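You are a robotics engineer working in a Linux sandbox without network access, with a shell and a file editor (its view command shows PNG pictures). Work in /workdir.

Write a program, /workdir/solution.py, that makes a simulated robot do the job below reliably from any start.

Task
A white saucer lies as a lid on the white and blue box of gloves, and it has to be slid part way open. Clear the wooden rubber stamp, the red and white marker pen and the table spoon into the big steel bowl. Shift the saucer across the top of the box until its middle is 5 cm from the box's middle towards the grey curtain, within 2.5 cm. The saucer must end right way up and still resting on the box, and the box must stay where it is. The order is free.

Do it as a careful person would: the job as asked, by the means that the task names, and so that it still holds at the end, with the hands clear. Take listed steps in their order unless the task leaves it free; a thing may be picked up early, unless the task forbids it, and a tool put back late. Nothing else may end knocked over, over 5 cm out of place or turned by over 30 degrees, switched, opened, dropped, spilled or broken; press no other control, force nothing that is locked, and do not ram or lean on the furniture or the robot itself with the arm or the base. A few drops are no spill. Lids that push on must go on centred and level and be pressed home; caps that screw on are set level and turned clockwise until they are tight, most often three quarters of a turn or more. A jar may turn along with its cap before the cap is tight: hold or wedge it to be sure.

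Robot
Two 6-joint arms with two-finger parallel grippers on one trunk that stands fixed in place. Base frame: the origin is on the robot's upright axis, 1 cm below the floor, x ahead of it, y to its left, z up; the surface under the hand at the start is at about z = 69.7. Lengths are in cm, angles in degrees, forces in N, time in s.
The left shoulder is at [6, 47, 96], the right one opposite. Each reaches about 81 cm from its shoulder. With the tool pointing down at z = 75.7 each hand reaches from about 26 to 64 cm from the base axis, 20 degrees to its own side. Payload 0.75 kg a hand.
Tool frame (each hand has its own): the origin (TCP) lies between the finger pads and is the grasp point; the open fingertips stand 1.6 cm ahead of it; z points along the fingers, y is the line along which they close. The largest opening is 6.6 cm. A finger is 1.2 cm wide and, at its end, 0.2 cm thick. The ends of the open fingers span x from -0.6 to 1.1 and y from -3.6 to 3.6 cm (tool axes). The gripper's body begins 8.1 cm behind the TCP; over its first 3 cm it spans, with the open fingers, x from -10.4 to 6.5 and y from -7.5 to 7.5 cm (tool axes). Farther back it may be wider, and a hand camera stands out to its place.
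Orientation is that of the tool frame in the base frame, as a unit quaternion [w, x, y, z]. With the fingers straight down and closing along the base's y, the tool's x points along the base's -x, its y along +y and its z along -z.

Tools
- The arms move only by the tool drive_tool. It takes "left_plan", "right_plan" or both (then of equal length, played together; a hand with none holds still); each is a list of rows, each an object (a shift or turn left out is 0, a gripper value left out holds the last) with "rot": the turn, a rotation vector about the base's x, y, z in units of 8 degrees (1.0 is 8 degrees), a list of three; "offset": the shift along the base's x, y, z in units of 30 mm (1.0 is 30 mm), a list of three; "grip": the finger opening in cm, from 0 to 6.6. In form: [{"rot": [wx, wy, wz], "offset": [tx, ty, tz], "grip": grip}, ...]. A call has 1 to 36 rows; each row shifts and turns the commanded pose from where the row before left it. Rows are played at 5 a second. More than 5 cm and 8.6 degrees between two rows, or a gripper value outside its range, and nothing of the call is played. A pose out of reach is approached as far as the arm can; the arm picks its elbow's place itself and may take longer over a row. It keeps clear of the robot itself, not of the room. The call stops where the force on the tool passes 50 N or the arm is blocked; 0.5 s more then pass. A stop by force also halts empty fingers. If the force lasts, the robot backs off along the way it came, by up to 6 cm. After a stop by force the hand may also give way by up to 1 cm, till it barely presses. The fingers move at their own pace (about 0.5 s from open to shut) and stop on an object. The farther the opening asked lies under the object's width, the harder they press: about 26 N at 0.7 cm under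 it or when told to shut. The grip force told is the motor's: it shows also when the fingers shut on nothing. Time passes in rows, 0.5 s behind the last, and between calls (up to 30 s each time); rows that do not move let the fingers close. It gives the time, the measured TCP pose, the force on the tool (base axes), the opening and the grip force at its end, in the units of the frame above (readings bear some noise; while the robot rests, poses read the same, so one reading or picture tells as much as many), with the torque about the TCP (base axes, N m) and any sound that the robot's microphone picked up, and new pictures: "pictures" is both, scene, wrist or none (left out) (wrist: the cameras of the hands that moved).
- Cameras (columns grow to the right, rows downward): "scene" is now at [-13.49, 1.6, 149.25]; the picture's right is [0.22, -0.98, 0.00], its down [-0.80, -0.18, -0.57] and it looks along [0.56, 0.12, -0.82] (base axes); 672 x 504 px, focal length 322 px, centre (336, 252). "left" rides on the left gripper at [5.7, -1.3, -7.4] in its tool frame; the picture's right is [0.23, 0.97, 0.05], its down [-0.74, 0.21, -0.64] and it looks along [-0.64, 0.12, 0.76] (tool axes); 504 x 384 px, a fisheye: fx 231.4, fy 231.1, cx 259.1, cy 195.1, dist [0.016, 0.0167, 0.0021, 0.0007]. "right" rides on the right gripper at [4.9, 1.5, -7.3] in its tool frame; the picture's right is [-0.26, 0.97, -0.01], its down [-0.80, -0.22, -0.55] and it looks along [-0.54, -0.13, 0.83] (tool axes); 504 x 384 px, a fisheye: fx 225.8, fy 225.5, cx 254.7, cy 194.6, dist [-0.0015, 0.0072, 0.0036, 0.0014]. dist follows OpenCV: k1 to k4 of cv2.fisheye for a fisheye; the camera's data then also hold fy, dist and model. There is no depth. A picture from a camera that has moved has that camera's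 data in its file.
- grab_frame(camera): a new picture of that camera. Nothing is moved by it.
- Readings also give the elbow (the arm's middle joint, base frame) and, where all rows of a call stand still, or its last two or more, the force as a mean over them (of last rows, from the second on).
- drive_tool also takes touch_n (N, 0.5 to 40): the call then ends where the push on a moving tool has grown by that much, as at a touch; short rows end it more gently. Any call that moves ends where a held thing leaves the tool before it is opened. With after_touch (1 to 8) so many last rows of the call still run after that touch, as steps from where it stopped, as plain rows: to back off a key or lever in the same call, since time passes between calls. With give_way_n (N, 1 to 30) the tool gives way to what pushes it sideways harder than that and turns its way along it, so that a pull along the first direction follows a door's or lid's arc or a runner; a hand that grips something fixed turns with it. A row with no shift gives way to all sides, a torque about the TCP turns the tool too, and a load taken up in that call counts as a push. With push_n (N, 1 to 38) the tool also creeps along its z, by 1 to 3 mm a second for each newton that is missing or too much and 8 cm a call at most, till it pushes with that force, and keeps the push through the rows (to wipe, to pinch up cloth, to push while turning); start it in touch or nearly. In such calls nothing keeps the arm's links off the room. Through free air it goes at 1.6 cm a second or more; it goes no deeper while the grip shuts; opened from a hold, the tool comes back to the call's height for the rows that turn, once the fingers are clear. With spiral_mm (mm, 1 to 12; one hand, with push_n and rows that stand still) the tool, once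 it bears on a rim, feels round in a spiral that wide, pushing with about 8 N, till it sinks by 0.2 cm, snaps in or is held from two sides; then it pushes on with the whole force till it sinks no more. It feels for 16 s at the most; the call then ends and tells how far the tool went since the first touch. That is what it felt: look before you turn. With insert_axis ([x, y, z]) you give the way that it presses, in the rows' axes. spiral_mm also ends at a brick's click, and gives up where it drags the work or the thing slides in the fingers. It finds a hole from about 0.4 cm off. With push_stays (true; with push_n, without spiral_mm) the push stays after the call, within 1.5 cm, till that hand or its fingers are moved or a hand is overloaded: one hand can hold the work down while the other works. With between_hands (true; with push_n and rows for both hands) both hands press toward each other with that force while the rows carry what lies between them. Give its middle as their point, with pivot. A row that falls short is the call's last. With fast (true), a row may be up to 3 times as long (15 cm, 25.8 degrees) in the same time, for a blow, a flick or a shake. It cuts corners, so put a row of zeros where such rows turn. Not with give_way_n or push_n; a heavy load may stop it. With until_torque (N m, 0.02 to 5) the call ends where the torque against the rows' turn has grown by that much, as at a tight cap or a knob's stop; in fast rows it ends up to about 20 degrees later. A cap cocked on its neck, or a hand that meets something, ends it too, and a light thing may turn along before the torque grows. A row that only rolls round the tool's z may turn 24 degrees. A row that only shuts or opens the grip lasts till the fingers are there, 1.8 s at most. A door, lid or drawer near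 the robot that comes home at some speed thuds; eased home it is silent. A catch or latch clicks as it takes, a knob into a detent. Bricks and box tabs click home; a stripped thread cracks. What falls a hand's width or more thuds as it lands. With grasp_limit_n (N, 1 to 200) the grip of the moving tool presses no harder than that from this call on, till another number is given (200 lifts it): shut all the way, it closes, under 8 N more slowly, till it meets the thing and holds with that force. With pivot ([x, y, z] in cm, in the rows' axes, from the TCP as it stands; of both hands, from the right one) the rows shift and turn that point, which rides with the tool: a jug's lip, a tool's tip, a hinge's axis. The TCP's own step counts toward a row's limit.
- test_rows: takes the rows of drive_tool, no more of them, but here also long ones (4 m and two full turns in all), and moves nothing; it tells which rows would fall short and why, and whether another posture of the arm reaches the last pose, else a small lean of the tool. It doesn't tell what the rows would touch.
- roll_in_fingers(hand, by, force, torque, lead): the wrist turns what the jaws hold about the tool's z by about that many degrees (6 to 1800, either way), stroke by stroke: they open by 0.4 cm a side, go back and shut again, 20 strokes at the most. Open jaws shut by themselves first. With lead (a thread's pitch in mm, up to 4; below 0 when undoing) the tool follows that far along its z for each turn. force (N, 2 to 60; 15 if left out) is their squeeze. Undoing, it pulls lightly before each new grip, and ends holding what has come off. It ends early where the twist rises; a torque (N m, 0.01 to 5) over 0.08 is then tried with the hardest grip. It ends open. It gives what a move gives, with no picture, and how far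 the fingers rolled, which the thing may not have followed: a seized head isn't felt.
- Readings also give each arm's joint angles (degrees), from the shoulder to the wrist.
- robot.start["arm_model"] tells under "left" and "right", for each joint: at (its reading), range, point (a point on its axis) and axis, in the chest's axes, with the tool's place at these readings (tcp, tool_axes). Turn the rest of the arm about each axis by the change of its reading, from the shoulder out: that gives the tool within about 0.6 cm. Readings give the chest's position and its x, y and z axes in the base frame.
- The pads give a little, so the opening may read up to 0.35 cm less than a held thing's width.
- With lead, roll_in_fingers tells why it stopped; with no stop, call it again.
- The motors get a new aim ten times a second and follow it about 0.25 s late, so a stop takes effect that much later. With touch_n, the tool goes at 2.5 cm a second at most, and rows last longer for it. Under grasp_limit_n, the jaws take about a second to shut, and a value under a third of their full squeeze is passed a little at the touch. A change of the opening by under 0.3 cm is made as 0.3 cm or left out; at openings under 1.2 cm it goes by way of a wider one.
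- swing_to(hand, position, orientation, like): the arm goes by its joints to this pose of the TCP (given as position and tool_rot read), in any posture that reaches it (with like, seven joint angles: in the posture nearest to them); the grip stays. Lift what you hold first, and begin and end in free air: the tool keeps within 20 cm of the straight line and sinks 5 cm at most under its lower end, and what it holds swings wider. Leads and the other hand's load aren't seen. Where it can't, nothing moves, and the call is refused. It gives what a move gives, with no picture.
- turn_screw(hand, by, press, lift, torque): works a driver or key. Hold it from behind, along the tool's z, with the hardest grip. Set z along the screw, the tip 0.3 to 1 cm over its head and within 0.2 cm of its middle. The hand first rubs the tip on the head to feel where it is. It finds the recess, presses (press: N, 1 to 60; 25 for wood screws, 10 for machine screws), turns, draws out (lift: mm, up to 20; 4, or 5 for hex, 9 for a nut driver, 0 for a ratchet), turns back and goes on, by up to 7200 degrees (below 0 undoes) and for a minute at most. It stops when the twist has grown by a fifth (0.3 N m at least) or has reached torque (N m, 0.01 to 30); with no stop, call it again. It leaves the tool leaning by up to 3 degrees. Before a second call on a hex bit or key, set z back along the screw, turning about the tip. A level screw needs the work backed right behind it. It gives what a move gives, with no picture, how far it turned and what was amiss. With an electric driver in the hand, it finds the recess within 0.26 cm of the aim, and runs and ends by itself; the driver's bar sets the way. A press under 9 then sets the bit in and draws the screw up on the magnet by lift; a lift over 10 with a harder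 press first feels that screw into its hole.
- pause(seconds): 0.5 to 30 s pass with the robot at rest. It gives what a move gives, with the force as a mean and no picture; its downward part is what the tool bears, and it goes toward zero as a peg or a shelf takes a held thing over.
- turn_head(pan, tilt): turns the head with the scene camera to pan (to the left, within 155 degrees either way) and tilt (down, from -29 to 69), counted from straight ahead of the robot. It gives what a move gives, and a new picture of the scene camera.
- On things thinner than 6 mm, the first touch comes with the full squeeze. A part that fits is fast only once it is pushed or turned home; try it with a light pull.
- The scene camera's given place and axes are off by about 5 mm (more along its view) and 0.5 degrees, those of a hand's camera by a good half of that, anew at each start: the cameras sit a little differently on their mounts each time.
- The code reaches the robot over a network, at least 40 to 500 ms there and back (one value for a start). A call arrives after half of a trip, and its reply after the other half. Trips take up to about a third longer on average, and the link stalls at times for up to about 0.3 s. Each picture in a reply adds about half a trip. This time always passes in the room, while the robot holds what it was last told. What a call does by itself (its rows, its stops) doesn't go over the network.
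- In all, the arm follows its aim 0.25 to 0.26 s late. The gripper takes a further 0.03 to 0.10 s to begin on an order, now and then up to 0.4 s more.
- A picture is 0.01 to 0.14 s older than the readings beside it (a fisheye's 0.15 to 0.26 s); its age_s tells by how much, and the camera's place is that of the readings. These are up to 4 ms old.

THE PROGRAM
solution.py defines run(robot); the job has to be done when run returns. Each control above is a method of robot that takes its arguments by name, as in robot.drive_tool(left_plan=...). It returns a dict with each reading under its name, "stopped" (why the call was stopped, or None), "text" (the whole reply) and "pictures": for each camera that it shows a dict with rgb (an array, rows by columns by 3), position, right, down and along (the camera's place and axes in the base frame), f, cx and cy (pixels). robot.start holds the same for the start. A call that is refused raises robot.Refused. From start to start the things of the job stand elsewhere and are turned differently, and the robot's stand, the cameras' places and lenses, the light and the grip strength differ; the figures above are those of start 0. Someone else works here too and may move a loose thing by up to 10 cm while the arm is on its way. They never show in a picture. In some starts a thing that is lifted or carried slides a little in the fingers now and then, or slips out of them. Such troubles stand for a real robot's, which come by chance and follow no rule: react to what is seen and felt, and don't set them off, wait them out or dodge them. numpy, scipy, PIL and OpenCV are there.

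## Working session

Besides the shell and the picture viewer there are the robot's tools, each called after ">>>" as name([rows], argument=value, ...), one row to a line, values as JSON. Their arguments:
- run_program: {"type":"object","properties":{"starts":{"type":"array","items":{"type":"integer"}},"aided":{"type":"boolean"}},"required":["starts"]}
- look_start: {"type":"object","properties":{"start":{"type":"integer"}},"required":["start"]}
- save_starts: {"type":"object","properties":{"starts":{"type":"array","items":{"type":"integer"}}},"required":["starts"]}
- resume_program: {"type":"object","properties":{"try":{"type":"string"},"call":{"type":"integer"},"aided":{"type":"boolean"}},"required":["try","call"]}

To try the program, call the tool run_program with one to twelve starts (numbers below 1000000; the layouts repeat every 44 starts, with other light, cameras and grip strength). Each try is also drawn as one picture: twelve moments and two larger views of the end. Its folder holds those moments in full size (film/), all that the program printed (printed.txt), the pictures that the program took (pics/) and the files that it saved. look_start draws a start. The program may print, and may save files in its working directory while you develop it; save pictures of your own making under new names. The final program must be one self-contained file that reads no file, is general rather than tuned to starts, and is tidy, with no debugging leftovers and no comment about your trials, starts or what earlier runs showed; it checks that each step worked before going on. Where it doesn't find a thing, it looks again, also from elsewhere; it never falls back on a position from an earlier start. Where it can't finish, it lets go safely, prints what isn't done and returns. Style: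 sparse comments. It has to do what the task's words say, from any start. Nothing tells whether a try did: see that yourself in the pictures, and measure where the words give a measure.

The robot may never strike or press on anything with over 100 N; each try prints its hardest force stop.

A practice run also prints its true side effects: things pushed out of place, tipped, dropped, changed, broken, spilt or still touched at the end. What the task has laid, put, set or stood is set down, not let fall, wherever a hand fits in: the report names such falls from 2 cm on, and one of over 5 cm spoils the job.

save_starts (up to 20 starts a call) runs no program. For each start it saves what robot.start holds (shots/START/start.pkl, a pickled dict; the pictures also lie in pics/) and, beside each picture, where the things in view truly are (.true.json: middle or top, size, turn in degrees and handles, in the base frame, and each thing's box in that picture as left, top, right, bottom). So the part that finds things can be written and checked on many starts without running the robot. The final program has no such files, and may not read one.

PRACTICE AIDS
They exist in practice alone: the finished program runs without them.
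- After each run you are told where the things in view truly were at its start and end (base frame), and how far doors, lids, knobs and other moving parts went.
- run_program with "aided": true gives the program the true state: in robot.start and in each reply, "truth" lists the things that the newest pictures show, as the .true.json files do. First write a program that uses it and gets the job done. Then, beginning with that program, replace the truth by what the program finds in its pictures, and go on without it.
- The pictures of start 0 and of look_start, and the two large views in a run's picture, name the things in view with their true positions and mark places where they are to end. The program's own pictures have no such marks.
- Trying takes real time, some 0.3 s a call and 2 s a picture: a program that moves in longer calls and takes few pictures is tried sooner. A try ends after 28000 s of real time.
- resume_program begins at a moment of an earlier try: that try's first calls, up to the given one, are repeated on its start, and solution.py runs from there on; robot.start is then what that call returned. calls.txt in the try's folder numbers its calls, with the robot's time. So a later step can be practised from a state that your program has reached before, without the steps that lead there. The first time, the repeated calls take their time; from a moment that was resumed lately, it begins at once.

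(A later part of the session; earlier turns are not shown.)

>>> run_program(starts=[12,13,15,16], aided=true)

```text
start 12: the program ran to its end; ended at 455 s after 296 calls; force stops 0; side effects: none; picture: runs/013_start12/film.png
truly, at the start (base frame, cm): rubber stamp middle [43.7, -16.0, 78.1], turned -4.0 degrees; mixing bowl top [33.9, 14.3, 68.1], turned -96.0 degrees; marker pen middle [51.6, -15.9, 74.8], turned 86.0 degrees; spoon middle [35.9, -14.7, 74.7], turned 86.0 degrees; saucer middle [43.8, -15.3, 74.8], turned -4.0 degrees; box of nitrile gloves middle [43.8, -15.3, 70.8], turned -4.0 degrees; mixed cracker bag middle [49.0, -39.6, 86.2], turned 150.0 degrees; mixed cracker bag middle [49.1, -36.6, 85.3], turned -96.0 degrees; mixed cracker bag middle [56.1, -34.5, 88.1], turned 2.0 degrees; mixed cracker bag middle [45.9, -30.8, 85.3], turned -114.0 degrees; mixed cracker bag middle [49.8, -31.2, 85.8], turned -175.0 degrees; mixed cracker bag middle [50.0, -36.1, 83.5], turned 148.0 degrees; mixed cracker bag middle [43.7, -36.9, 83.2], turned -81.0 degrees; mixed cracker bag middle [53.7, -38.8, 85.1], turned 0.0 degrees; mixed cracker bag middle [57.0, -38.8, 86.2], turned 148.0 degrees; mixed cracker bag middle [55.6, -31.2, 83.7], turned 13.0 degrees
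truly, at the end (base frame, cm): rubber stamp middle [35.8, 14.1, 71.8], turned -89.0 degrees; mixing bowl top [33.9, 14.3, 68.1], turned -96.0 degrees; marker pen middle [33.5, 15.0, 69.8], turned -90.0 degrees; spoon middle [33.4, 15.0, 72.2], turned -56.0 degrees; saucer middle [48.6, -15.5, 74.8], turned -4.0 degrees; box of nitrile gloves middle [43.8, -15.2, 70.8], turned -4.0 degrees; mixed cracker bag middle [49.0, -39.6, 86.2], turned 150.0 degrees; mixed cracker bag middle [43.7, -36.9, 83.2], turned -81.0 degrees; mixed cracker bag middle [49.1, -36.6, 85.3], turned -96.0 degrees; mixed cracker bag middle [45.9, -30.8, 85.3], turned -114.0 degrees; mixed cracker bag middle [47.5, -42.9, 82.0], turned -44.0 degrees; mixed cracker bag middle [49.8, -31.2, 85.8], turned -175.0 degrees; mixed cracker bag middle [46.6, -33.8, 80.8], turned -83.0 degrees; mixed cracker bag middle [53.5, -44.4, 84.5], turned 57.0 degrees; mixed cracker bag middle [53.7, -38.8, 85.1], turned 0.0 degrees; mixed cracker bag middle [56.1, -34.5, 88.1], turned 2.0 degrees
truly, parts that move: sealer timer dial turns from -120 (shut) to 120 (open) degrees: -85.7 at the start, -85.7 to -85.7 on the way, -85.7 at the end; sealer arm turns from -22 (shut) to 0 (open) degrees: -22 at the start, -22 to -22 on the way, -22 at the end

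start 13: the program ran to its end; ended at 458 s after 264 calls; force stops 0; side effects: none; picture: runs/013_start13/film.png
truly, at the start (base frame, cm): rubber stamp middle [39.2, -19.5, 80.1], turned -7.0 degrees; mixing bowl top [46.3, 5.9, 69.7], turned 5.0 degrees; marker pen middle [47.4, -19.9, 76.6], turned 83.0 degrees; spoon middle [30.3, -18.4, 76.4], turned 85.0 degrees; saucer middle [39.2, -18.9, 76.6], turned -7.0 degrees; box of nitrile gloves middle [39.2, -18.9, 72.5], turned -7.0 degrees; mixed cracker bag middle [45.7, -35.9, 87.6], turned -117.0 degrees; mixed cracker bag middle [49.8, -36.5, 88.1], turned -178.0 degrees; mixed cracker bag middle [43.2, -42.1, 85.4], turned -83.0 degrees; mixed cracker bag middle [49.1, -42.0, 87.8], turned -102.0 degrees; mixed cracker bag middle [44.9, -36.5, 82.0], turned -130.0 degrees; mixed cracker bag middle [52.9, -32.5, 85.5], turned -174.0 degrees; mixed cracker bag middle [48.6, -45.2, 88.5], turned 146.0 degrees; mixed cracker bag middle [46.3, -39.0, 82.9], turned -85.0 degrees; mixed cracker bag middle [49.7, -41.6, 85.7], turned 145.0 degrees; mixed cracker bag middle [56.3, -40.2, 90.5], turned -3.0 degrees
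truly, at the end (base frame, cm): rubber stamp middle [49.5, 4.5, 73.5], turned -113.0 degrees; mixing bowl top [46.4, 5.8, 69.7], turned 5.0 degrees; marker pen middle [47.2, 6.5, 71.5], turned 70.0 degrees; spoon middle [48.8, 6.9, 74.0], turned -154.0 degrees; saucer middle [44.1, -19.3, 76.6], turned -5.0 degrees; box of nitrile gloves middle [39.3, -19.2, 72.5], turned -6.0 degrees; mixed cracker bag middle [43.2, -42.1, 85.4], turned -83.0 degrees; mixed cracker bag middle [45.7, -35.9, 87.6], turned -117.0 degrees; mixed cracker bag middle [48.6, -45.2, 88.5], turned 146.0 degrees; mixed cracker bag middle [49.1, -42.0, 87.8], turned -102.0 degrees; mixed cracker bag middle [49.8, -36.5, 88.1], turned -178.0 degrees; mixed cracker bag middle [49.7, -41.6, 85.7], turned 145.0 degrees; mixed cracker bag middle [46.3, -39.0, 82.9], turned -85.0 degrees; mixed cracker bag middle [46.8, -48.5, 84.1], turned -47.0 degrees; mixed cracker bag middle [44.9, -36.5, 82.0], turned -130.0 degrees; mixed cracker bag middle [53.5, -44.6, 87.4], turned -3.0 degrees
truly, parts that move: sealer timer dial turns from -120 (shut) to 120 (open) degrees: -85.7 at the start, -85.7 to -85.7 on the way, -85.7 at the end; sealer arm turns from -22 (shut) to 0 (open) degrees: -22 at the start, -22 to -22 on the way, -22 at the end

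start 15: the program ran to its end; ended at 430 s after 269 calls; force stops 0; side effects: none; picture: runs/013_start15/film.png
truly, at the start (base frame, cm): rubber stamp middle [53.8, -8.4, 85.2], turned -4.0 degrees; mixing bowl top [44.6, 17.7, 74.0], turned -18.0 degrees; marker pen middle [62.7, -8.0, 81.4], turned 86.0 degrees; spoon middle [45.2, -7.3, 81.3], turned -91.0 degrees; saucer middle [53.9, -7.4, 81.4], turned -4.0 degrees; box of nitrile gloves middle [53.9, -7.4, 77.0], turned -4.0 degrees; mixed cracker bag middle [47.4, -29.3, 93.1], turned -114.0 degrees; mixed cracker bag middle [51.7, -29.7, 93.7], turned -176.0 degrees; mixed cracker bag middle [46.5, -29.9, 87.2], turned -127.0 degrees; mixed cracker bag middle [44.9, -36.0, 90.8], turned -81.0 degrees; mixed cracker bag middle [54.7, -25.2, 90.8], turned -171.0 degrees; mixed cracker bag middle [51.2, -35.6, 93.3], turned -100.0 degrees; mixed cracker bag middle [48.2, -32.5, 88.1], turned -83.0 degrees; steel mixing bowl middle [44.6, 17.7, 80.1], turned -18.0 degrees; mixed cracker bag middle [51.9, -35.2, 91.1], turned 148.0 degrees; mixed cracker bag middle [50.9, -39.0, 94.1], turned 148.0 degrees
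truly, at the end (base frame, cm): rubber stamp middle [43.8, 17.4, 78.1], turned 13.0 degrees; mixing bowl top [42.8, 17.9, 74.0], turned -20.0 degrees; marker pen middle [41.4, 19.2, 76.3], turned 14.0 degrees; spoon middle [41.5, 16.9, 78.6], turned -31.0 degrees; saucer middle [58.9, -8.2, 81.4], turned -6.0 degrees; box of nitrile gloves middle [53.9, -7.4, 77.0], turned -4.0 degrees; mixed cracker bag middle [44.9, -36.0, 90.8], turned -81.0 degrees; mixed cracker bag middle [50.9, -39.0, 94.1], turned 148.0 degrees; mixed cracker bag middle [47.4, -29.3, 93.1], turned -114.0 degrees; mixed cracker bag middle [51.2, -35.6, 93.3], turned -100.0 degrees; mixed cracker bag middle [49.2, -42.7, 89.5], turned -44.0 degrees; mixed cracker bag middle [48.2, -32.5, 88.1], turned -83.0 degrees; mixed cracker bag middle [51.9, -35.2, 91.1], turned 148.0 degrees; mixed cracker bag middle [51.7, -29.7, 93.7], turned -176.0 degrees; mixed cracker bag middle [46.5, -29.9, 87.2], turned -127.0 degrees; mixed cracker bag middle [46.0, -37.5, 84.0], turned -87.0 degrees
truly, parts that move: sealer arm turns from -22 (shut) to 0 (open) degrees: -22 at the start, -22 to -22 on the way, -22 at the end; sealer timer dial turns from -120 (shut) to 120 (open) degrees: -85.7 at the start, -85.7 to -85.7 on the way, -85.7 at the end

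start 16: the program ran to its end; ended at 517 s after 324 calls; force stops 0; side effects: none; picture: runs/013_start16/film.png
truly, at the start (base frame, cm): rubber stamp middle [50.5, -8.1, 79.0], turned -3.0 degrees; mixing bowl top [48.4, 12.8, 68.9], turned 15.0 degrees; marker pen middle [58.5, -7.9, 75.6], turned 87.0 degrees; spoon middle [41.6, -6.9, 75.5], turned -94.0 degrees; saucer middle [50.6, -7.5, 75.6], turned -3.0 degrees; box of nitrile gloves middle [50.6, -7.5, 71.6], turned -3.0 degrees; steel mixing bowl middle [48.4, 12.8, 74.4], turned 15.0 degrees; mixed cracker bag middle [51.4, -30.2, 86.2], turned -112.0 degrees; mixed cracker bag middle [55.5, -30.4, 86.7], turned -173.0 degrees; mixed cracker bag middle [49.4, -36.4, 84.1], turned -79.0 degrees; mixed cracker bag middle [55.1, -35.8, 86.4], turned -97.0 degrees; mixed cracker bag middle [50.7, -30.8, 80.9], turned -125.0 degrees; mixed cracker bag middle [55.0, -39.0, 87.1], turned 149.0 degrees; mixed cracker bag middle [52.3, -33.1, 81.7], turned -81.0 degrees; mixed cracker bag middle [58.1, -26.4, 84.2], turned -170.0 degrees; mixed cracker bag middle [62.2, -33.6, 89.0], turned 0.0 degrees
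truly, at the end (base frame, cm): rubber stamp middle [50.0, 10.7, 72.6], turned -4.0 degrees; mixing bowl top [48.4, 12.4, 68.9], turned 14.0 degrees; marker pen middle [47.2, 13.7, 70.8], turned 8.0 degrees; spoon middle [48.1, 14.0, 73.1], turned -16.0 degrees; saucer middle [55.2, -7.1, 75.6], turned 0.0 degrees; box of nitrile gloves middle [50.6, -7.5, 71.6], turned -3.0 degrees; mixed cracker bag middle [49.4, -36.4, 84.1], turned -79.0 degrees; mixed cracker bag middle [55.0, -39.0, 87.1], turned 149.0 degrees; mixed cracker bag middle [51.4, -30.2, 86.2], turned -112.0 degrees; mixed cracker bag middle [55.1, -35.8, 86.4], turned -97.0 degrees; mixed cracker bag middle [53.5, -42.3, 82.9], turned -43.0 degrees; mixed cracker bag middle [52.3, -33.1, 81.7], turned -81.0 degrees; mixed cracker bag middle [55.5, -30.4, 86.7], turned -173.0 degrees; mixed cracker bag middle [50.7, -30.8, 80.9], turned -125.0 degrees; mixed cracker bag middle [59.5, -43.6, 85.4], turned 59.0 degrees; mixed cracker bag middle [50.4, -37.7, 78.0], turned -86.0 degrees
truly, parts that move: sealer arm turns from -22 (shut) to 0 (open) degrees: -22 at the start, -22 to -22 on the way, -22 at the end; sealer timer dial turns from -120 (shut) to 120 (open) degrees: -85.7 at the start, -85.7 to -85.7 on the way, -85.7 at the end
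```

```bash
cd /workdir/dev; python3 ev.py '013_*' | head -150
```

```text
== 013_start12 TRUE 0.98 67.8 | 19 plan stamp r [0. 166.9 0.3 -0.1] 0.00 | 29 grip 2.61  | 31 relay [29.58 -2.87  | 45 plan stamp l [0. 171.6 -0.7 -0.3] 0.02 | 56 grip 2.67  | 81 plan marker r [3.6 -11.1 -1.7 -3.6] 2.34 | 97 down -0.1 | 98 grip 1.75  | 100 relay [28.96 -5.54  | 117 plan marker l [4.1 -19.1 1.1 -1. ] 2.52 | 120 *marker [-2.8,-5.3,-0.1] t57 | 143 down 4.48 | 143 PRINT marker: the fingers met something on the way down | 147 plan marker l [0.2 54.9 -4.1 15.7] 9.89 | 167 down -0.2 | 168 grip 1.45  | 184 *marker [0.8,-0.2,-0.7] t86 | 185 *marker [3.5,-0.7,-1.7] t72 | 190 plan spoon r [-3.7 -35.6 -0.4 0.2] 0.12 | 206 down -0.2 | 207 grip 0.89  | 209 relay [27.41 -7.48  | 225 plan spoon l [-3.9 -50.9 2.2 0.4] 1.37 | 245 down -0.3 | 246 grip 0.92  | 262 *spoon [0.4,1.3,-1.3] t10 | 268 way [4.99 -0.18] | 296 way [-0.02 -0.04] | 296 PRINT not cleared: [] saucer True
== 013_start13 TRUE 1.02 69.3 | 22 plan stamp r [0. 152.5 0. 0. ] 0.00 | 31 grip 2.68  | 33 relay [28.48 -0.97  | 48 plan stamp l [0. -17.2 -2.1 0.3] 0.04 | 58 grip 2.72  | 84 plan marker r [2.2 48.4 5.8 -3.7] 1.25 | 101 down -0.2 | 102 grip 1.81  | 104 relay [26.92 -3.86  | 121 plan marker l [1.4 -57.9 4.7 -4.1] 2.70 | 137 down 0.15 | 138 grip 1.61  | 154 *marker [1.2,-0.5,-0.8] t13 | 160 plan spoon r [-2.5 35.3 -0.1 0.1] 0.00 | 176 down -0.1 | 177 grip 0.79  | 179 relay [27.94 -5.67  | 194 plan spoon l [-3.3 -153.6 -3.3 1.8] 1.68 | 197 *spoon [-0.6,-6.6,0.0] t0 | 198 PRINT spoon: it is no longer there | 201 plan spoon l [-1. -94.2 -29.5 0.6] 9.00 | 216 down 0.21 | 217 grip 0.69  | 231 *stamp [1.2,-0.5,0.0] t0 | 231 *marker [2.9,-0.2,-0.4] t9 | 231 *spoon [3.1,1.3,-2.7] t33 | 237 way [4.97 -0.54] | 264 way [0.1 -0.4] | 264 PRINT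 not cleared: [] saucer True
== 013_start15 TRUE 1.08 73.6 | 24 plan stamp r [0. -171. 12.7 5.1] 1.01 | 36 grip 2.81  | 38 relay [31.11 -4.11  | 53 plan stamp l [0. 180. 0.1 -0. ] 0.00 | 62 grip 2.92  | 87 plan marker r [-3.8 -60.2 -9.7 23. ] 16.12 | 103 down 0.12 | 104 grip 1.60  | 106 relay [33.32 -3.94  | 122 plan marker l [-1.7 161.9 2.9 -0.8] 0.56 | 142 down 0.43 | 143 grip 1.60  | 153 *stamp [-0.9,0.0,0.0] t0 | 153 *bowl [-0.8,0.1,0.0] t0 | 156 *bowl [-1.0,0.1,0.0] t0 | 164 plan spoon r [-3.4 9.9 4. -0.4] 0.25 | 182 down -0.1 | 183 grip 0.94  | 185 relay [31.06 -3.85  | 202 plan spoon l [-2.4 -28.2 0.2 -0. ] 0.00 | 219 down 0.50 | 220 grip 0.84  | 237 *spoon [0.1,1.1,-0.4] t8 | 242 way [4.77 -0.49] | 269 way [-0.43 0.31] | 269 PRINT not cleared: [] saucer True
== 013_start16 TRUE 0.99 68.5 | 19 plan stamp r [0. -170.3 3.8 2. ] 0.10 | 28 grip 2.61  | 30 relay [30.68 -4.48  | 45 plan stamp l [0. 40.2 0. 0. ] 0.00 | 66 grip 2.54  | 92 plan marker r [-3.6 63.8 -11.6 9.3] 6.37 | 111 down 0.12 | 112 grip 1.52  | 114 relay [31.56 -2.34  | 130 plan marker l [-1.7 -110.4 4.9 -0.8] 0.56 | 146 down 0.13 | 147 grip 1.44  | 163 *bowl [0.6,-0.1,0.0] t0 | 169 plan spoon l [-3.9 -175. 8.1 1.7] 1.07 | 187 down 1.23 | 187 PRINT spoon: the fingers met something on the way down | 191 plan spoon l [-4. -179.5 8.3 1.6] 1.08 | 210 *spoon [0.3,-0.1,0.0] t14 | 210 down 1.14 | 210 PRINT spoon: the fingers met something on the way down | 214 plan spoon r [-2.2 -33.9 4.2 -0.5] 0.22 | 232 down -0.0 | 233 grip 0.74  | 235 relay [30.03 -1.4 6 | 250 plan spoon l [-2.1 -22.4 1.7 -0.6] 0.06 | 272 down 0.19 | 273 grip 0.51  | 283 *bowl [-0.8,0.3,0.0] t0 | 290 *stamp [0.1,-0.7,0.0] t0 | 290 *spoon [0.1,0.2,-0.9] t14 | 296 way [5.07 -0.14] | 324 way [0.34 -0.68] | 324 PRINT not cleared: [] saucer True
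```

```bash
cd /workdir/dev; wc -l *.py build.sh; cat build.sh; cat p3_job.py
```

```text
   29 collect.py
   76 common.py
   25 cue.py
    9 ed.py
   24 ev.py
   33 kin.py
   32 logger.py
   16 mont.py
  278 p1_vision.py
  234 p2_hand.py
  639 p3_job.py
    9 pic.py
   31 probe_id.py
   12 summ.py
   17 t1.py
   13 t10.py
   13 t11.py
   22 t12.py
   32 t13.py
   19 t14.py
   25 t2.py
   11 t3.py
   24 t4.py
   18 t5.py
   16 t6.py
   21 t7.py
   21 t8.py
   14 t9.py
   23 tl.py
    1 build.sh
 1737 total
cd /workdir/dev; cat p1_vision.py p2_hand.py p3_job.py logger.py > ../solution.py; python3 -m py_compile ../solution.py


# ---------------------------------------------------------------- the job

@dataclass
class Handling:
    width: float  # where it is held
    opening: float  # added to the width on the way in
    along: tuple  # least, best and greatest place for the fingers along its axis
    height: float  # of the fingertips over the surface that it rests on
    balls: np.ndarray  # its body as rows of (x, y, z, radius)


def balls(xs, z, radius, y=0.0):
    return np.stack(np.broadcast_arrays(np.asarray(xs, float), y, z, radius), -1)


HANDLING = {
    'marker': Handling(1.7, 1.2, (-4.5, 0, 4.5), 0, balls(np.linspace(-5.8, 5.8, 9), 0.85, 0.85)),
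    'spoon': Handling(0.7, 1.5, (-5, -2.5, -1), 0,
                      np.r_[balls([-8.7, -6, -3, 0, 3, 8.6], [0.3, 0.4, 0.8, 1.2, 1.4, 0.9], 0.3),
                            balls([6], 0.9, 0.9), balls([6, 6], 1.0, 0.3, [-1.5, 1.5])]),
    'stamp': Handling(2.9, 3.0, (0, 0, 0), KNOB_H - 1.7,
                      np.r_[balls([0, 0], [KNOB_H, 3.4], [KNOB_R, 0.9]),
                            balls([-2.1, 0, 2.1], 0.9, 0.9, 0.6), balls([-2.1, 0, 2.1], 0.9, 0.9, -0.6)]),
    'fallen stamp': Handling(1.6, 3.2, (0, 0, 0), 0,
                             np.r_[balls([2.25, -0.3], 1.45, [KNOB_R, 0.9]), balls([-2.5] * 3, 1.4, 1.4, [-1.6, 0, 1.6])]),
}
FORMS = {'stamp': ('stamp', 'fallen stamp'), 'marker': ('marker',), 'spoon': ('spoon',)}

# The gripper behind its fingers: rail, hand camera, bracket and wrist.
BODY = np.array([(x, y, z) for x in (-2.2, 2.2) for y in (-7.5, -4, 4, 7.5) for z in (-8.5, -11)]
                + [(6.5, y, z) for y in (-2, 2) for z in (-6.6, -9)]
                + [(x, y, z) for x in (-7, -11) for y in (-2.5, 2.5) for z in (-9.5, -14)]
                + [(x, y, z) for x, y in oval(3.2, 6) for z in (-14, -18, -22)])
TRUNK_FRONT, TRUNK_TOP = 18.5, 82.5
PARK = {'left': np.array([27, 42, 108, 0, 0, 0.0]), 'right': np.array([27, -42, 108, 0, 0, 0.0])}
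WORK_CENTRE, WORK_REACH = np.array([45.0, 0.0]), (26, 36)
SLIDE = 5.0
SURE = 0.55


def optimum(cost, low, high, count=2400):
    """Minimise a cost that takes many candidates at once, by ever narrower sampling."""
    random = np.random.default_rng(0)
    low, high = np.array(low, float), np.array(high, float)
    trials = random.uniform(low, high, (count, len(low)))
    for spread in (0.1, 0.06, 0.04, 0.02, 0.01):
        kept = trials[np.argsort(cost(trials))[:count // 60]]
        moved = random.normal(np.repeat(kept, 15, 0), spread * (high - low))
        trials = np.r_[kept, np.clip(moved, low, high)]
    costs = cost(trials)
    return trials[costs.argmin()], costs.min()


def lack(value, wanted):
    return np.maximum(wanted - value, 0) ** 2


def corner_distance(*outside):
    outside = np.stack(np.broadcast_arrays(*outside), -1)
    return norm(outside.clip(0)) + outside.max(-1).clip(None, 0)


def posed(xy, z, yaw, lean_along, lean_across):
    """Poses whose lean is given along and across their own heading."""
    along, across = heading(yaw), heading(yaw + 90)
    return np.stack(np.broadcast_arrays(*xy.T, z, yaw, *(lean_along * along + lean_across * across)), -1)


class Job:
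    def __init__(self, robot):
        self.robot, self.reply = robot, robot.start
        self.left, self.right = Hand(self, 'left'), Hand(self, 'right')
        self.table, self.scale = None, 1.0
        self.scene_shift = np.zeros(3)
        self.seen = {}
        self.released = {}  # what was let go in the bowl, as balls around the bowl's axis
        self.reluctance = {}  # grows with each try of a hand at a thing
        self.looked_at = None

    # ------------------------------------------------------------ where things are

    @property
    def box_top(self):
        return self.table + BOX[2] * self.scale

    def scene(self):
        return View(self.robot.grab_frame(camera='scene')['pictures']['scene'], self.scene_shift)

    def on_box(self, xy, margin=0.0):
        box = self.seen['box']
        return (np.abs(turned(xy - box.xy, -box.yaw)) < BOX[:2] * self.scale / 2 + margin).all(-1)

    def near(self, name, xy, radius):
        return norm(xy - self.seen[name].xy) < radius * self.scale

    def in_bowl(self, thing):
        return self.near('bowl', thing.xy, 7.5) and thing.z > self.table

    def update(self, view, name, reach, turn=0):
        found = view.find(self.seen[name], self.scale, reach, turn)
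        if found.match >= SURE:
            self.seen[name] = found
        note('update', found)
        return found.match >= SURE

    def find_fixtures(self, view):
        box = view.find(Sighting('box', WORK_CENTRE, self.table), self.scale, WORK_REACH, 30)
        self.seen = {'box': box, 'saucer': view.find(Sighting('saucer', box.xy, self.box_top), self.scale, 8),
                     'bowl': view.find(Sighting('bowl', WORK_CENTRE, self.table), self.scale, WORK_REACH),
                     'tub': view.find(Sighting('tub', box.xy + [8, -24], self.table), self.scale, (20, 12))}
        note('survey', self.scale, self.table, *self.seen.values())
        return min(box.match + 0.1, self.seen['saucer'].match, self.seen['bowl'].match) >= SURE

    def first_look(self):
        """The bowl's apparent size gives the workplace's scale, and with it a first guess of the table's height."""
        for pan, tilt in ((0, 55), (-12, 48), (12, 60)):
            self.reply = self.robot.turn_head(pan=pan, tilt=tilt)
            view = View(self.reply['pictures']['scene'])
            self.scale, centre = 1.02, WORK_CENTRE
            for reach, step, spread in ((WORK_REACH, 0.4, span(0.17, 0.012)), (3, 0.1, span(0.04, 0.002))):
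                scales = self.scale + spread
                bowls = view.scan('bowl', centre, reach, step, [(FLOOR + TABLE_H * s, s, 0) for s in scales])
                centre = best_of(bowls).xy
                self.scale = np.average(scales, weights=[lack(best_of(bowls).score - b.score, 0.06) for b in bowls])
            self.table = FLOOR + TABLE_H * self.scale
            if self.find_fixtures(view):
                return view
        raise Trouble('the bowl, the box and the saucer are not all in view')

    def feel_table(self):
        def pose(c):
            return posed(c[..., :2], self.table, c[..., 2], 0, 0)

        def cost(hand, c):
            return (self.awkwardness(hand, pose(c)) + 0.2 * lack(self.finger_room(pose(c), 0), 7)
                    + 0.1 * norm(c[:, :2] - self.seen['box'].xy))

        plans = [(hand, *optimum(lambda c: cost(hand, c), (24, -26, -60), (44, 20, 60))) for hand in (self.right, self.left)]
        hand, spot, total = min(plans, key=lambda plan: plan[2])
        goal = pose(spot)
        hand.grip(1.3)
        self.travel(hand, goal + 3 * UP)
        felt, height = hand.lower(goal - 4 * UP), hand.tip[2]
        note('table', hand.side, spot, total, height - self.table)
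        hand.nudge(5 * UP[:3])
        hand.grip(OPEN)
        if not felt or height - self.table > 2.4:
            raise Trouble('the table was not felt where it should be')
        return height

    def survey(self):
        """Measure the workplace, and line the head camera up with a hand's."""
        for hand in (self.left, self.right):
            hand.follow(hand.pose + UP * max(0, PARK[hand.side][2] - hand.pose[2]), PARK[hand.side])
        view = self.first_look()
        self.find_things(view)
        felt = self.feel_table()
        self.scale *= np.sqrt((view.position[2] - felt) / (view.position[2] - self.table))
        self.table = felt
        self.find_fixtures(view)
        self.find_things(view)
        saucer = self.seen['saucer']
        lean = self.right.within_reach(posed(saucer.xy, saucer.z + 10, 0, 0, 0))[4:]
        over = backed(np.r_[saucer.xy, saucer.z, 20, lean], 14)
        self.approach(self.right, over, over)
        close = self.right.view().find(saucer, self.scale, 4)
        note('shift', close, close.xy - saucer.xy)
        if close.match >= SURE:
            self.scene_shift[:2] = 0.6 * (close.xy - saucer.xy)

    def search(self, view, name, centre, reach):
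        """The best sighting of a loose thing on any surface that could bear it and that the camera can see."""
        def sight_line(xy, height):
            return xy + (view.position[:2] - xy) * height * self.scale / (view.position[2] - self.table)

        def on_saucer(xy):
            return self.near('saucer', xy, 4)

        def on_table(xy):
            hidden = [self.near('bowl', sight_line(xy, h), r) for r, h in zip(BOWL_R, BOWL_H)]
            hidden += [self.near('tub', sight_line(xy, h), TUB_FOOT_R) for h in (0, TUB_H / 2, TUB_H)]
            hidden += [self.on_box(xy), self.on_box(sight_line(xy, BOX[2] - 1))]
            return ~np.any(hidden, 0)

        surfaces = [(self.table, on_table), (self.box_top, lambda xy: self.on_box(xy, 1) & ~on_saucer(xy)),
                    (self.box_top + (0.6 if name == 'stamp' else 1.3) * self.scale, on_saucer)]
        if name != 'spoon':
            surfaces.append((self.table + (0.4 if name == 'stamp' else 2.4), lambda xy: self.near('bowl', xy, 6)))
        grid = centre + np.stack(np.meshgrid(*(span(r, 0.5) for r in np.broadcast_to(reach, 2))), -1)
        found = []
        for z, allowed in surfaces:
            area = grid[allowed(grid)]
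            for form in FORMS[name] if len(area) else ():
                guess = Sighting(form, (area.min(0) + area.max(0)) / 2, z)
                found.append(view.find(guess, self.scale, np.ptp(area, axis=0) / 2, 90 if form == 'stamp' else 180, allowed))
        note('search', *found)
        found = [f for f in found if min(f.score, f.match) >= SURE + 0.04 * (name == 'spoon')]
        return best_of(found) if found else None

    def look_around(self):
        self.park()
        if self.looked_at is self.reply:
            return
        self.looked_at, view = self.reply, self.scene()
        self.update(view, 'bowl', 14)
        self.update(view, 'box', 12, 20)
        self.update(view, 'saucer', 12)
        self.find_things(view)

    def find_things(self, view):
        for name in FORMS:
            found = self.search(view, name, WORK_CENTRE, WORK_REACH)
            if found:
                self.seen[name] = found
            else:
                self.seen.pop(name, None)

    def locate(self, name):
        """Look for a thing with the head camera, then with the hands' cameras all over the table."""
        found = self.seen.get(name)
        spots = [(self.right, (x, y)) for x, y in ((28, -22), (28, -4), (45, -6), (60, -8))]
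        spots += [(self.left, (x, y)) for x, y in ((28, 14), (58, 12))]
        for hand, spot in spots:
            if found:
                break
            over = posed(np.add(spot, (8, 0)), self.table + 24, 0, 0, 0)
            self.approach(hand, over, over)
            found = self.search(hand.view(), name, np.array(spot), 16)
        if not found:
            raise Trouble('it is nowhere to be seen')
        self.seen[name] = found
        return found

    # ------------------------------------------------------------ keeping clear

    def distance(self, points, skip=()):
        """From points to the nearest obstacle other than the table."""
        xy, s = points[..., :2], self.scale
        z = points[..., 2] - self.table
        far = [corner_distance(points[..., 0] - TRUNK_FRONT, points[..., 2] - TRUNK_TOP)]
        for name, thing in self.seen.items():
            if name in skip:
                continue
            r = norm(xy - thing.xy)
            if name == 'box':
                side = np.abs(turned(xy - thing.xy, -thing.yaw)) - BOX[:2] * s / 2
                far.append(corner_distance(side[..., 0], side[..., 1], z - BOX[2] * s))
            elif name == 'saucer':
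                far.append(corner_distance(r - SAUCER_R * s, np.abs(z - (BOX[2] + SAUCER_H - 0.5) * s) - 0.5))
            elif name == 'tub':
                far.append(corner_distance(r - np.interp(z / s, [0, TUB_H], [TUB_FOOT_R, TUB_R]) * s, z - TUB_H * s) - 1.5)
            elif name == 'bowl':
                wall = 0.8 * (r - np.interp(z / s, BOWL_H, BOWL_R) * s)
                far.append(corner_distance(-wall if 'inside' in skip else wall, z - BOWL_H[-1] * s))
            else:
                body = HANDLING[thing.model].balls * s
                far += [norm(points - centre) - radius for centre, radius in zip(thing.points(body), body[:, 3])]
        for name in self.released.keys() - self.seen.keys():
            far += [norm(points - [*self.seen['bowl'].xy, 0] - ball[:3]) - ball[3] for ball in self.released[name]]
        return np.min(far, 0)

    def crowding(self, hand, poses):
        """A cost for how near the gripper's body and the forearm come to anything, and the wrist to its limits."""
        body = placed(poses, BODY)
        far = np.minimum(self.distance(body, ('bowl',)), body[..., 2] - self.table)
        outside = self.distance(body, self.seen.keys() - {'bowl'})
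        inside = self.distance(body, self.seen.keys() - {'bowl'} | {'inside'})
        far = np.minimum(far, np.where(self.near('bowl', poses[..., None, :2], 9), np.maximum(inside, outside), outside))
        joints = hand.joints(poses)
        elbow, wrist, _ = hand.links(joints)
        far = np.minimum(far.min(-1), self.distance(np.linspace(wrist, elbow, 9)).min(0) - 3)
        limits = lack(joints[:, 4], 20) + lack(-joints[:, 4], -115) + 0.3 * lack(-np.abs(joints[:, 5]), -145)
        return 0.25 * lack(far, 4) + lack(far, 2.5) + 4 * lack(far, 1.0) + 0.1 * limits

    def awkwardness(self, hand, poses):
        return self.crowding(hand, poses) + 3 * lack(REACH - hand.stretch(poses), 1.0)

    def finger_room(self, poses, opening, skip=()):
        return self.distance(placed(poses, np.r_[finger(opening, 1), finger(opening, -1)]), skip).min(-1)

    def load_room(self, hand, poses, skip=()):
        return (self.distance(placed(poses, hand.load[:, :3]), skip) - hand.load[:, 3]).min(-1)

    def descent_room(self, hand, poses, opening, skip=()):
        rooms = [self.load_room(hand, poses + rise * UP, skip) for rise in (0, 3, 6.5)]
        return np.min(rooms + [self.finger_room(poses, opening, skip)], 0)

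    def travel(self, hand, goal):
        """Go up, across and down to a pose, no higher than the obstacles demand."""
        if goal is not PARK[hand.side]:
            self.park(self.left if hand is self.right else self.right)
        here, goal = hand.pose, hand.unwound(goal)
< truncated lines 327-361 >
...ose + np.r_[shift, 0, 0, 0])

    # ------------------------------------------------------------ picking up

    def grasp_pose(self, thing, choice):
        along, turn, lean_along, lean_across = np.moveaxis(choice, -1, 0)
        how = HANDLING[thing.model]
        turn = turn if thing.model == 'stamp' else 180 * np.round(turn / 180)
        xy = thing.xy + np.multiply.outer(along * self.scale, heading(thing.yaw))
        lower_corner = ((how.width * self.scale + how.opening) / 2 * np.abs(heading(lean_across)[1])
                        + 0.6 * np.abs(heading(lean_along)[1]))
        z = thing.z + (how.height * self.scale or lower_corner)
        if thing.model == 'stamp':
            return backed(posed(xy, thing.z + KNOB_H * self.scale, thing.yaw + turn, lean_along, lean_across), -1.7)
        return posed(xy, z, thing.yaw + turn, lean_along, lean_across)

    def grasp_cost(self, hand, name, thing, choices):
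        how = HANDLING[thing.model]
        poses = self.grasp_pose(thing, choices)
        below = [n for n, top in (('box', self.table + 3), ('saucer', self.box_top + 0.2)) if thing.z > top]
        room = self.finger_room(poses, how.width * self.scale + how.opening, (name, *below))
        across = 12 if thing.model == 'stamp' else 7
        return (self.awkwardness(hand, poses) + 0.3 * self.headroom(hand, poses)
                + 6 * lack(room, 0.6) + 0.08 * (choices[:, 0] - how.along[1]) ** 2
                + (choices[:, 2] / 14) ** 2 + (choices[:, 3] / across) ** 2
                + 0.5 * (thing.model == 'spoon') * (np.abs(choices[:, 1]) > 90))

    def plan_grasp(self, name):
        """Choose a hand and a grasp; the left hand is preferred, as it reaches into the bowl."""
        thing = self.seen[name]
        least, _, greatest = HANDLING[thing.model].along
        plans = []
        for hand, detour in ((self.left, 0), (self.right, 2.5)):
            choice, cost = optimum(lambda c: self.grasp_cost(hand, name, thing, c), (least, -180, -35, -30), (greatest, 180, 35, 30))
            plans.append((cost + detour + self.reluctance[hand], cost, hand, choice))
        _, cost, hand, choice = min(plans, key=lambda plan: plan[0])
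        self.reluctance[hand] += 5 if hand is self.right else 1
        note('plan', name, hand.side[0], choice.round(1), cost)
        if cost > 40:
            raise Trouble('no hand has room to take it')
        return hand, choice

    def aim(self, hand, name, choice):
        """Bring the open fingers over a thing by the hand's camera; tell whether it still lay as planned."""
        thing = self.seen[name]
        grasp = self.grasp_pose(thing, choice)
        self.approach(hand, backed(grasp, 13), grasp)
        view = hand.view()
        found = view.find(thing, self.scale, 3.5, 20)
        note('far', found)
        if found.match < SURE + 0.1:
            found = self.search(view, name, thing.xy, 13)
            if not found:
                raise Trouble('it is no longer there')
            if found.model != thing.model or norm(found.xy - thing.xy) > 3.5 or abs(wrap(found.yaw - thing.yaw)) > 20:
                self.seen[name] = found
                return None
            found.yaw = thing.yaw + wrap(found.yaw - thing.yaw)
        hover = 4.8 if thing.model == 'stamp' else 3.6 + 3.3 * abs(heading(choice[3])[1]) + (thing.model == 'fallen stamp')
        for _ in range(4):
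            grasp = self.grasp_pose(found, choice)
            hand.settle(backed(grasp, hover), 0.5)
            last, found = found, hand.view().find(found, self.scale, 2.4, 10, stretch=0.075)
            note('near', found, hand.tip)
            if found.match < SURE:
                raise Trouble('it is no longer there')
            off = np.abs(turned(found.xy - last.xy, -grasp[3]))
            if off[0] < 1.5 and off[1] < 0.8 and abs(found.yaw - last.yaw) < 6:
                break
        return found, hover

    def pick(self, name):
        for _ in range(3):
            hand, choice = self.plan_grasp(name)
            aimed = self.aim(hand, name, choice)
            if aimed:
                break
        else:
            raise Trouble('it does not stay in one place')
        thing, hover = aimed
        self.seen[name] = thing
        how = HANDLING[thing.model]
        width = how.width * self.scale
        grasp = self.grasp_pose(thing, choice)
        hand.grip(width + how.opening)
        hand.settle(backed(grasp, hover - 0.7), 0.25)
        hand.settle(backed(grasp, 1.9))
        if how.height:
            hand.settle(grasp, 0.25)
        else:
            hand.lower(backed(grasp, -2))
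            above = hand.tip[2] - grasp[2]
            note('down', above, hand.tip - grasp[:3], grasp)
            if above > 1.0:
                raise Trouble('the fingers met something on the way down')
            thing = replace(thing, z=thing.z + above)
        hand.grip(0)
        note('grip', hand.opening, hand.reading('finger_force'), hand.tip - grasp[:3])
        if hand.opening < 0.4 * width - 0.22:
            raise Trouble('the fingers closed on nothing')
        hand.held_width = hand.opening
        body = how.balls * self.scale
        hand.load = np.c_[(thing.points(body) - hand.tip) @ hand.axes + TIP, body[:, 3]]
        del self.seen[name]
        hand.nudge(5 * UP[:3], pace=1.0)
        note('lifted', hand.opening)
        hand.view()
        return hand, choice[2:]

    # ------------------------------------------------------------ putting down

    def resting(self, hand, poses, floor):
        """The poses at the height at which the load meets a floor, given as a function of xy."""
        points = placed(poses, hand.load[:, :3])
        rise = floor(points[..., :2]) + hand.load[:, 3] - points[..., 2]
        return poses + UP * rise.max(-1)[..., None]

    def let_go(self, hand):
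        hand.held_width = None
        hand.drive([{'grip': float(min(OPEN, hand.opening + gap))} for gap in (0.4, 0.8, 1.2, 1.6, 1.6)])
        hand.follow(backed(hand.pose, 6), pace=1.0)

    def put_on_table(self, hand, lean):
        """Set the load down on free table where both hands reach."""
        def pose(c):
            return self.resting(hand, posed(c[..., :2], 0, c[..., 2], *lean), lambda xy: self.table)

        def cost(c):
            poses = pose(c)
            retakes = []
            for turn in (0, 180):
                retake = self.left.within_reach(poses * [1, 1, 1, 1, 0, 0] + [0, 0, 0, turn, 0, 0], REACH - 2)
                retakes.append(self.crowding(self.left, retake) + (norm(retake[:, 4:]) / 8) ** 2)
            edge = placed(poses, hand.load[:, :3])[..., 0].min(-1) - TRUNK_FRONT
            room = self.descent_room(hand, poses, OPEN)
            return (self.awkwardness(hand, poses) + np.min(retakes, 0) + lack(room, 2.5) + 0.03 * lack(room, 7)
                    + lack(edge, 3.5) + 0.03 * lack(edge, 10) + 1e-5 * (hand.roll(poses) - hand.roll(hand.pose)) ** 2)

        spot, total = optimum(cost, (22, -18, -180), (46, 16, 180))
        goal = pose(spot)
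        note('relay', goal, total)
        self.travel(hand, goal + 5 * UP)
        hand.settle(goal + 2 * UP, 0.5)
        hand.lower(goal - 1.5 * UP)
        self.let_go(hand)
        hand.grip(OPEN)

    def put_in_bowl(self, hand, name, lean):
        def pose(c):
            bowl = self.seen['bowl']
            poses = posed(bowl.xy + c[..., :2], 0, *np.moveaxis(c[..., 2:], -1, 0))
            return self.resting(hand, poses, lambda xy: self.table + self.scale * np.interp(
                (norm(xy - bowl.xy) + 0.3) / self.scale, BOWL_R, BOWL_H))

        def cost(c):
            poses = pose(c)
            points = placed(poses, hand.load[:, :3])
            tilt = norm(c[:, 3:] - lean) / (3 if name == 'stamp' else 15)
            room = self.descent_room(hand, poses, hand.opening + 1.6, ('bowl',))
            return (self.awkwardness(hand, poses) + 1.5 * (points[..., 2].mean(-1) - self.table) + tilt ** 2
                    + 3 * lack(room, 1.0) + 0.4 * lack(room, 2.2)
                    + 0.3 * (name == 'stamp') * norm(points[..., :2].mean(1) - self.seen['bowl'].xy - [1.3, 0]) ** 2
                    + 1e-5 * (hand.roll(poses) - hand.roll(hand.pose)) ** 2)

        rim = self.table + BOWL_H[-1] * self.scale
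        for _ in range(3):
            choice, total = optimum(cost, (-8, -8, -180, -30, -30), (8, 8, 180, 30, 30))
            goal = pose(choice)
            note('bowl plan', choice, total, goal)
            self.travel(hand, backed(np.r_[self.seen['bowl'].xy - 3 * heading(goal[3]), rim, goal[3:]], 11))
            bowl = hand.view().find(self.seen['bowl'], self.scale, 14)
            note('bowl far', bowl)
            if bowl.match < SURE - 0.1:
                bowl = self.scene().find(self.seen['bowl'], self.scale, 14)
                if bowl.match < SURE - 0.1:
                    raise Trouble('the bowl is not in view')
            if norm(bowl.xy - self.seen['bowl'].xy) < 4:
                break
            self.move_bowl(bowl)
        shift = (bowl.xy - self.seen['bowl'].xy) / 2
        hand.settle(np.r_[goal[:2] + shift, goal[2] + 5, goal[3:]], 0.7)
        floor = hand.view().find(Sighting('bowl floor', self.seen['bowl'].xy + shift, self.table), self.scale, 1.6)
        note('bowl near', floor)
        if floor.match >= SURE - 0.1:
            shift = floor.xy - self.seen['bowl'].xy
        body = np.c_[placed(goal, hand.load[:, :3]) - [*self.seen['bowl'].xy, 0], hand.load[:, 3]]
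        goal[:2] += shift
        hand.settle(goal + 2.5 * UP, 0.3)
        hand.lower(goal + UP * (-1 if name == 'stamp' else 0.3))
        hand.view()
        self.released[name] = body
        self.let_go(hand)
        hand.nudge(UP[:3] * max(0, rim + 4 - hand.tip[2]))
        hand.grip(OPEN)
        hand.view()

    def move_bowl(self, bowl):
        for name in FORMS:
            if name in self.seen and self.in_bowl(self.seen[name]):
                self.seen[name] = replace(self.seen[name], xy=self.seen[name].xy + bowl.xy - self.seen['bowl'].xy)
        self.seen['bowl'] = bowl

    def recover(self):
        """After a mishap: set down what is held, and get the hands up and open."""
        for hand in (self.left, self.right):
            try:
                if norm(hand.pose - PARK[hand.side]) > 8:
                    hand.follow(hand.pose + UP * max(2, self.table + 18 * self.scale - hand.pose[2]), pace=1.5)
                if hand.held_width:
                    self.put_on_table(hand, (0, 0))
                elif hand.opening < OPEN - 0.2:
                    hand.grip(OPEN)
            except (Trouble, self.robot.Refused) as trouble:
                print(f'{hand.side} hand, while backing off: {trouble}')

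    def is_cleared(self, name):
        """What was let go in the bowl may lie hidden there, but must not be seen anywhere else."""
        self.look_around()
        thing = self.seen.get(name)
        if name in self.released and not (thing and thing.match > SURE + 0.2):
            return True
        return self.in_bowl(self.locate(name))

    def clear(self, name):
        self.reluctance = {self.left: 0, self.right: 0}
        for _ in range(7):
            try:
                if self.is_cleared(name):
                    return True
                hand, lean = self.pick(name)
                if hand is self.right:
                    self.put_on_table(hand, lean)
                else:
                    self.put_in_bowl(hand, name, lean)
            except (Trouble, self.robot.Refused) as trouble:
                print(f'{name}: {trouble}')
                self.recover()
        return False

    # ------------------------------------------------------------ the saucer

    def push_saucer(self, way):
        """Push the rim with both open fingers, which keeps the saucer on its line."""
        saucer, opening, height = self.seen['saucer'], 5.0, 0.7
        ahead = way / norm(way)
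        contact = np.sqrt((SAUCER_R * self.scale) ** 2 - (opening / 2 + 0.1) ** 2) + 0.85

        def pose(c, centre, gone):
            turn, lean_along, lean_across = np.moveaxis(c, -1, 0)
            poses = posed(centre + ahead * (gone - contact), self.box_top + SAUCER_H * self.scale,
                          bearing(ahead) + 180 * np.round(turn / 180), lean_along, lean_across)
            return backed(poses, height - SAUCER_H * self.scale)

        def cost(hand, c):
            start, end = pose(c, saucer.xy, -1.2), pose(c, saucer.xy, norm(way))
            back = -start[:, 4:] @ ahead
            return (self.awkwardness(hand, start) + self.awkwardness(hand, end) + 0.3 * self.headroom(hand, end)
                    + ((back - 8) / 12) ** 2 + (c[:, 2] / 4) ** 2)

        plans = [(hand, *optimum(lambda c: cost(hand, c), (-180, -35, -15), (180, 35, 15))) for hand in (self.right, self.left)]
        hand, choice, total = min(plans, key=lambda plan: plan[2])
        note('push plan', hand.side, choice, total, way)
        if total > 40:
            raise Trouble('no hand has room to push it')
        self.travel(hand, pose(choice, saucer.xy, -1.2) + 9 * UP)
        hand.settle(pose(choice, saucer.xy, -1.2) + 4 * UP, 0.5)
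        close = hand.view().find(saucer, self.scale, 3)
        note('saucer near', close)
        if close.match < SURE - 0.1:
            raise Trouble('the saucer is no longer there')
        hand.grip(opening)
        start = pose(choice, close.xy, -1.2)
        hand.settle(start + 1.5 * UP, 0.3)
        above = 0
        if self.on_box(pose(choice, saucer.xy, -1.2)[:2], -1.0):
            start[2] = self.box_top
            felt, above = hand.lower(start - 2.3 * UP), hand.tip[2] - start[2]
            if not felt or above > 1.3:
                raise Trouble("the box's top was not felt where it should be")
        hand.settle(pose(choice, close.xy, -1.2) + above * UP, 0.2)
        for gone in np.linspace(-1.2, norm(way), int(norm(way) + 1.2) + 2)[1:]:
            hand.follow(pose(choice, close.xy, gone) + above * UP, pace=0.5)
        hand.nudge(np.r_[-1.5 * ahead, 1.5], pace=0.7)
        hand.nudge(7 * UP[:3])
        hand.grip(OPEN)

    def slide_saucer(self):
        """Its place lies along the box, away from the robot, towards the curtain."""
        box = self.seen['box']
        place = box.xy + SLIDE * heading(box.yaw)
        for attempt in range(5):
            try:
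                self.look_around()
                way = place - self.seen['saucer'].xy
                note('way', way)
                if norm(way) < 1.0 + 0.2 * attempt:
                    return True
                self.push_saucer(way)
            except (Trouble, self.robot.Refused) as trouble:
                print(f'saucer: {trouble}')
                self.recover()
        return False


def run(robot):
    job = Job(robot)
    job.survey()
    left = [name for name in FORMS if not job.clear(name)]
    done = job.slide_saucer()
    job.park()
    print('not cleared:', left, 'saucer', done)
```

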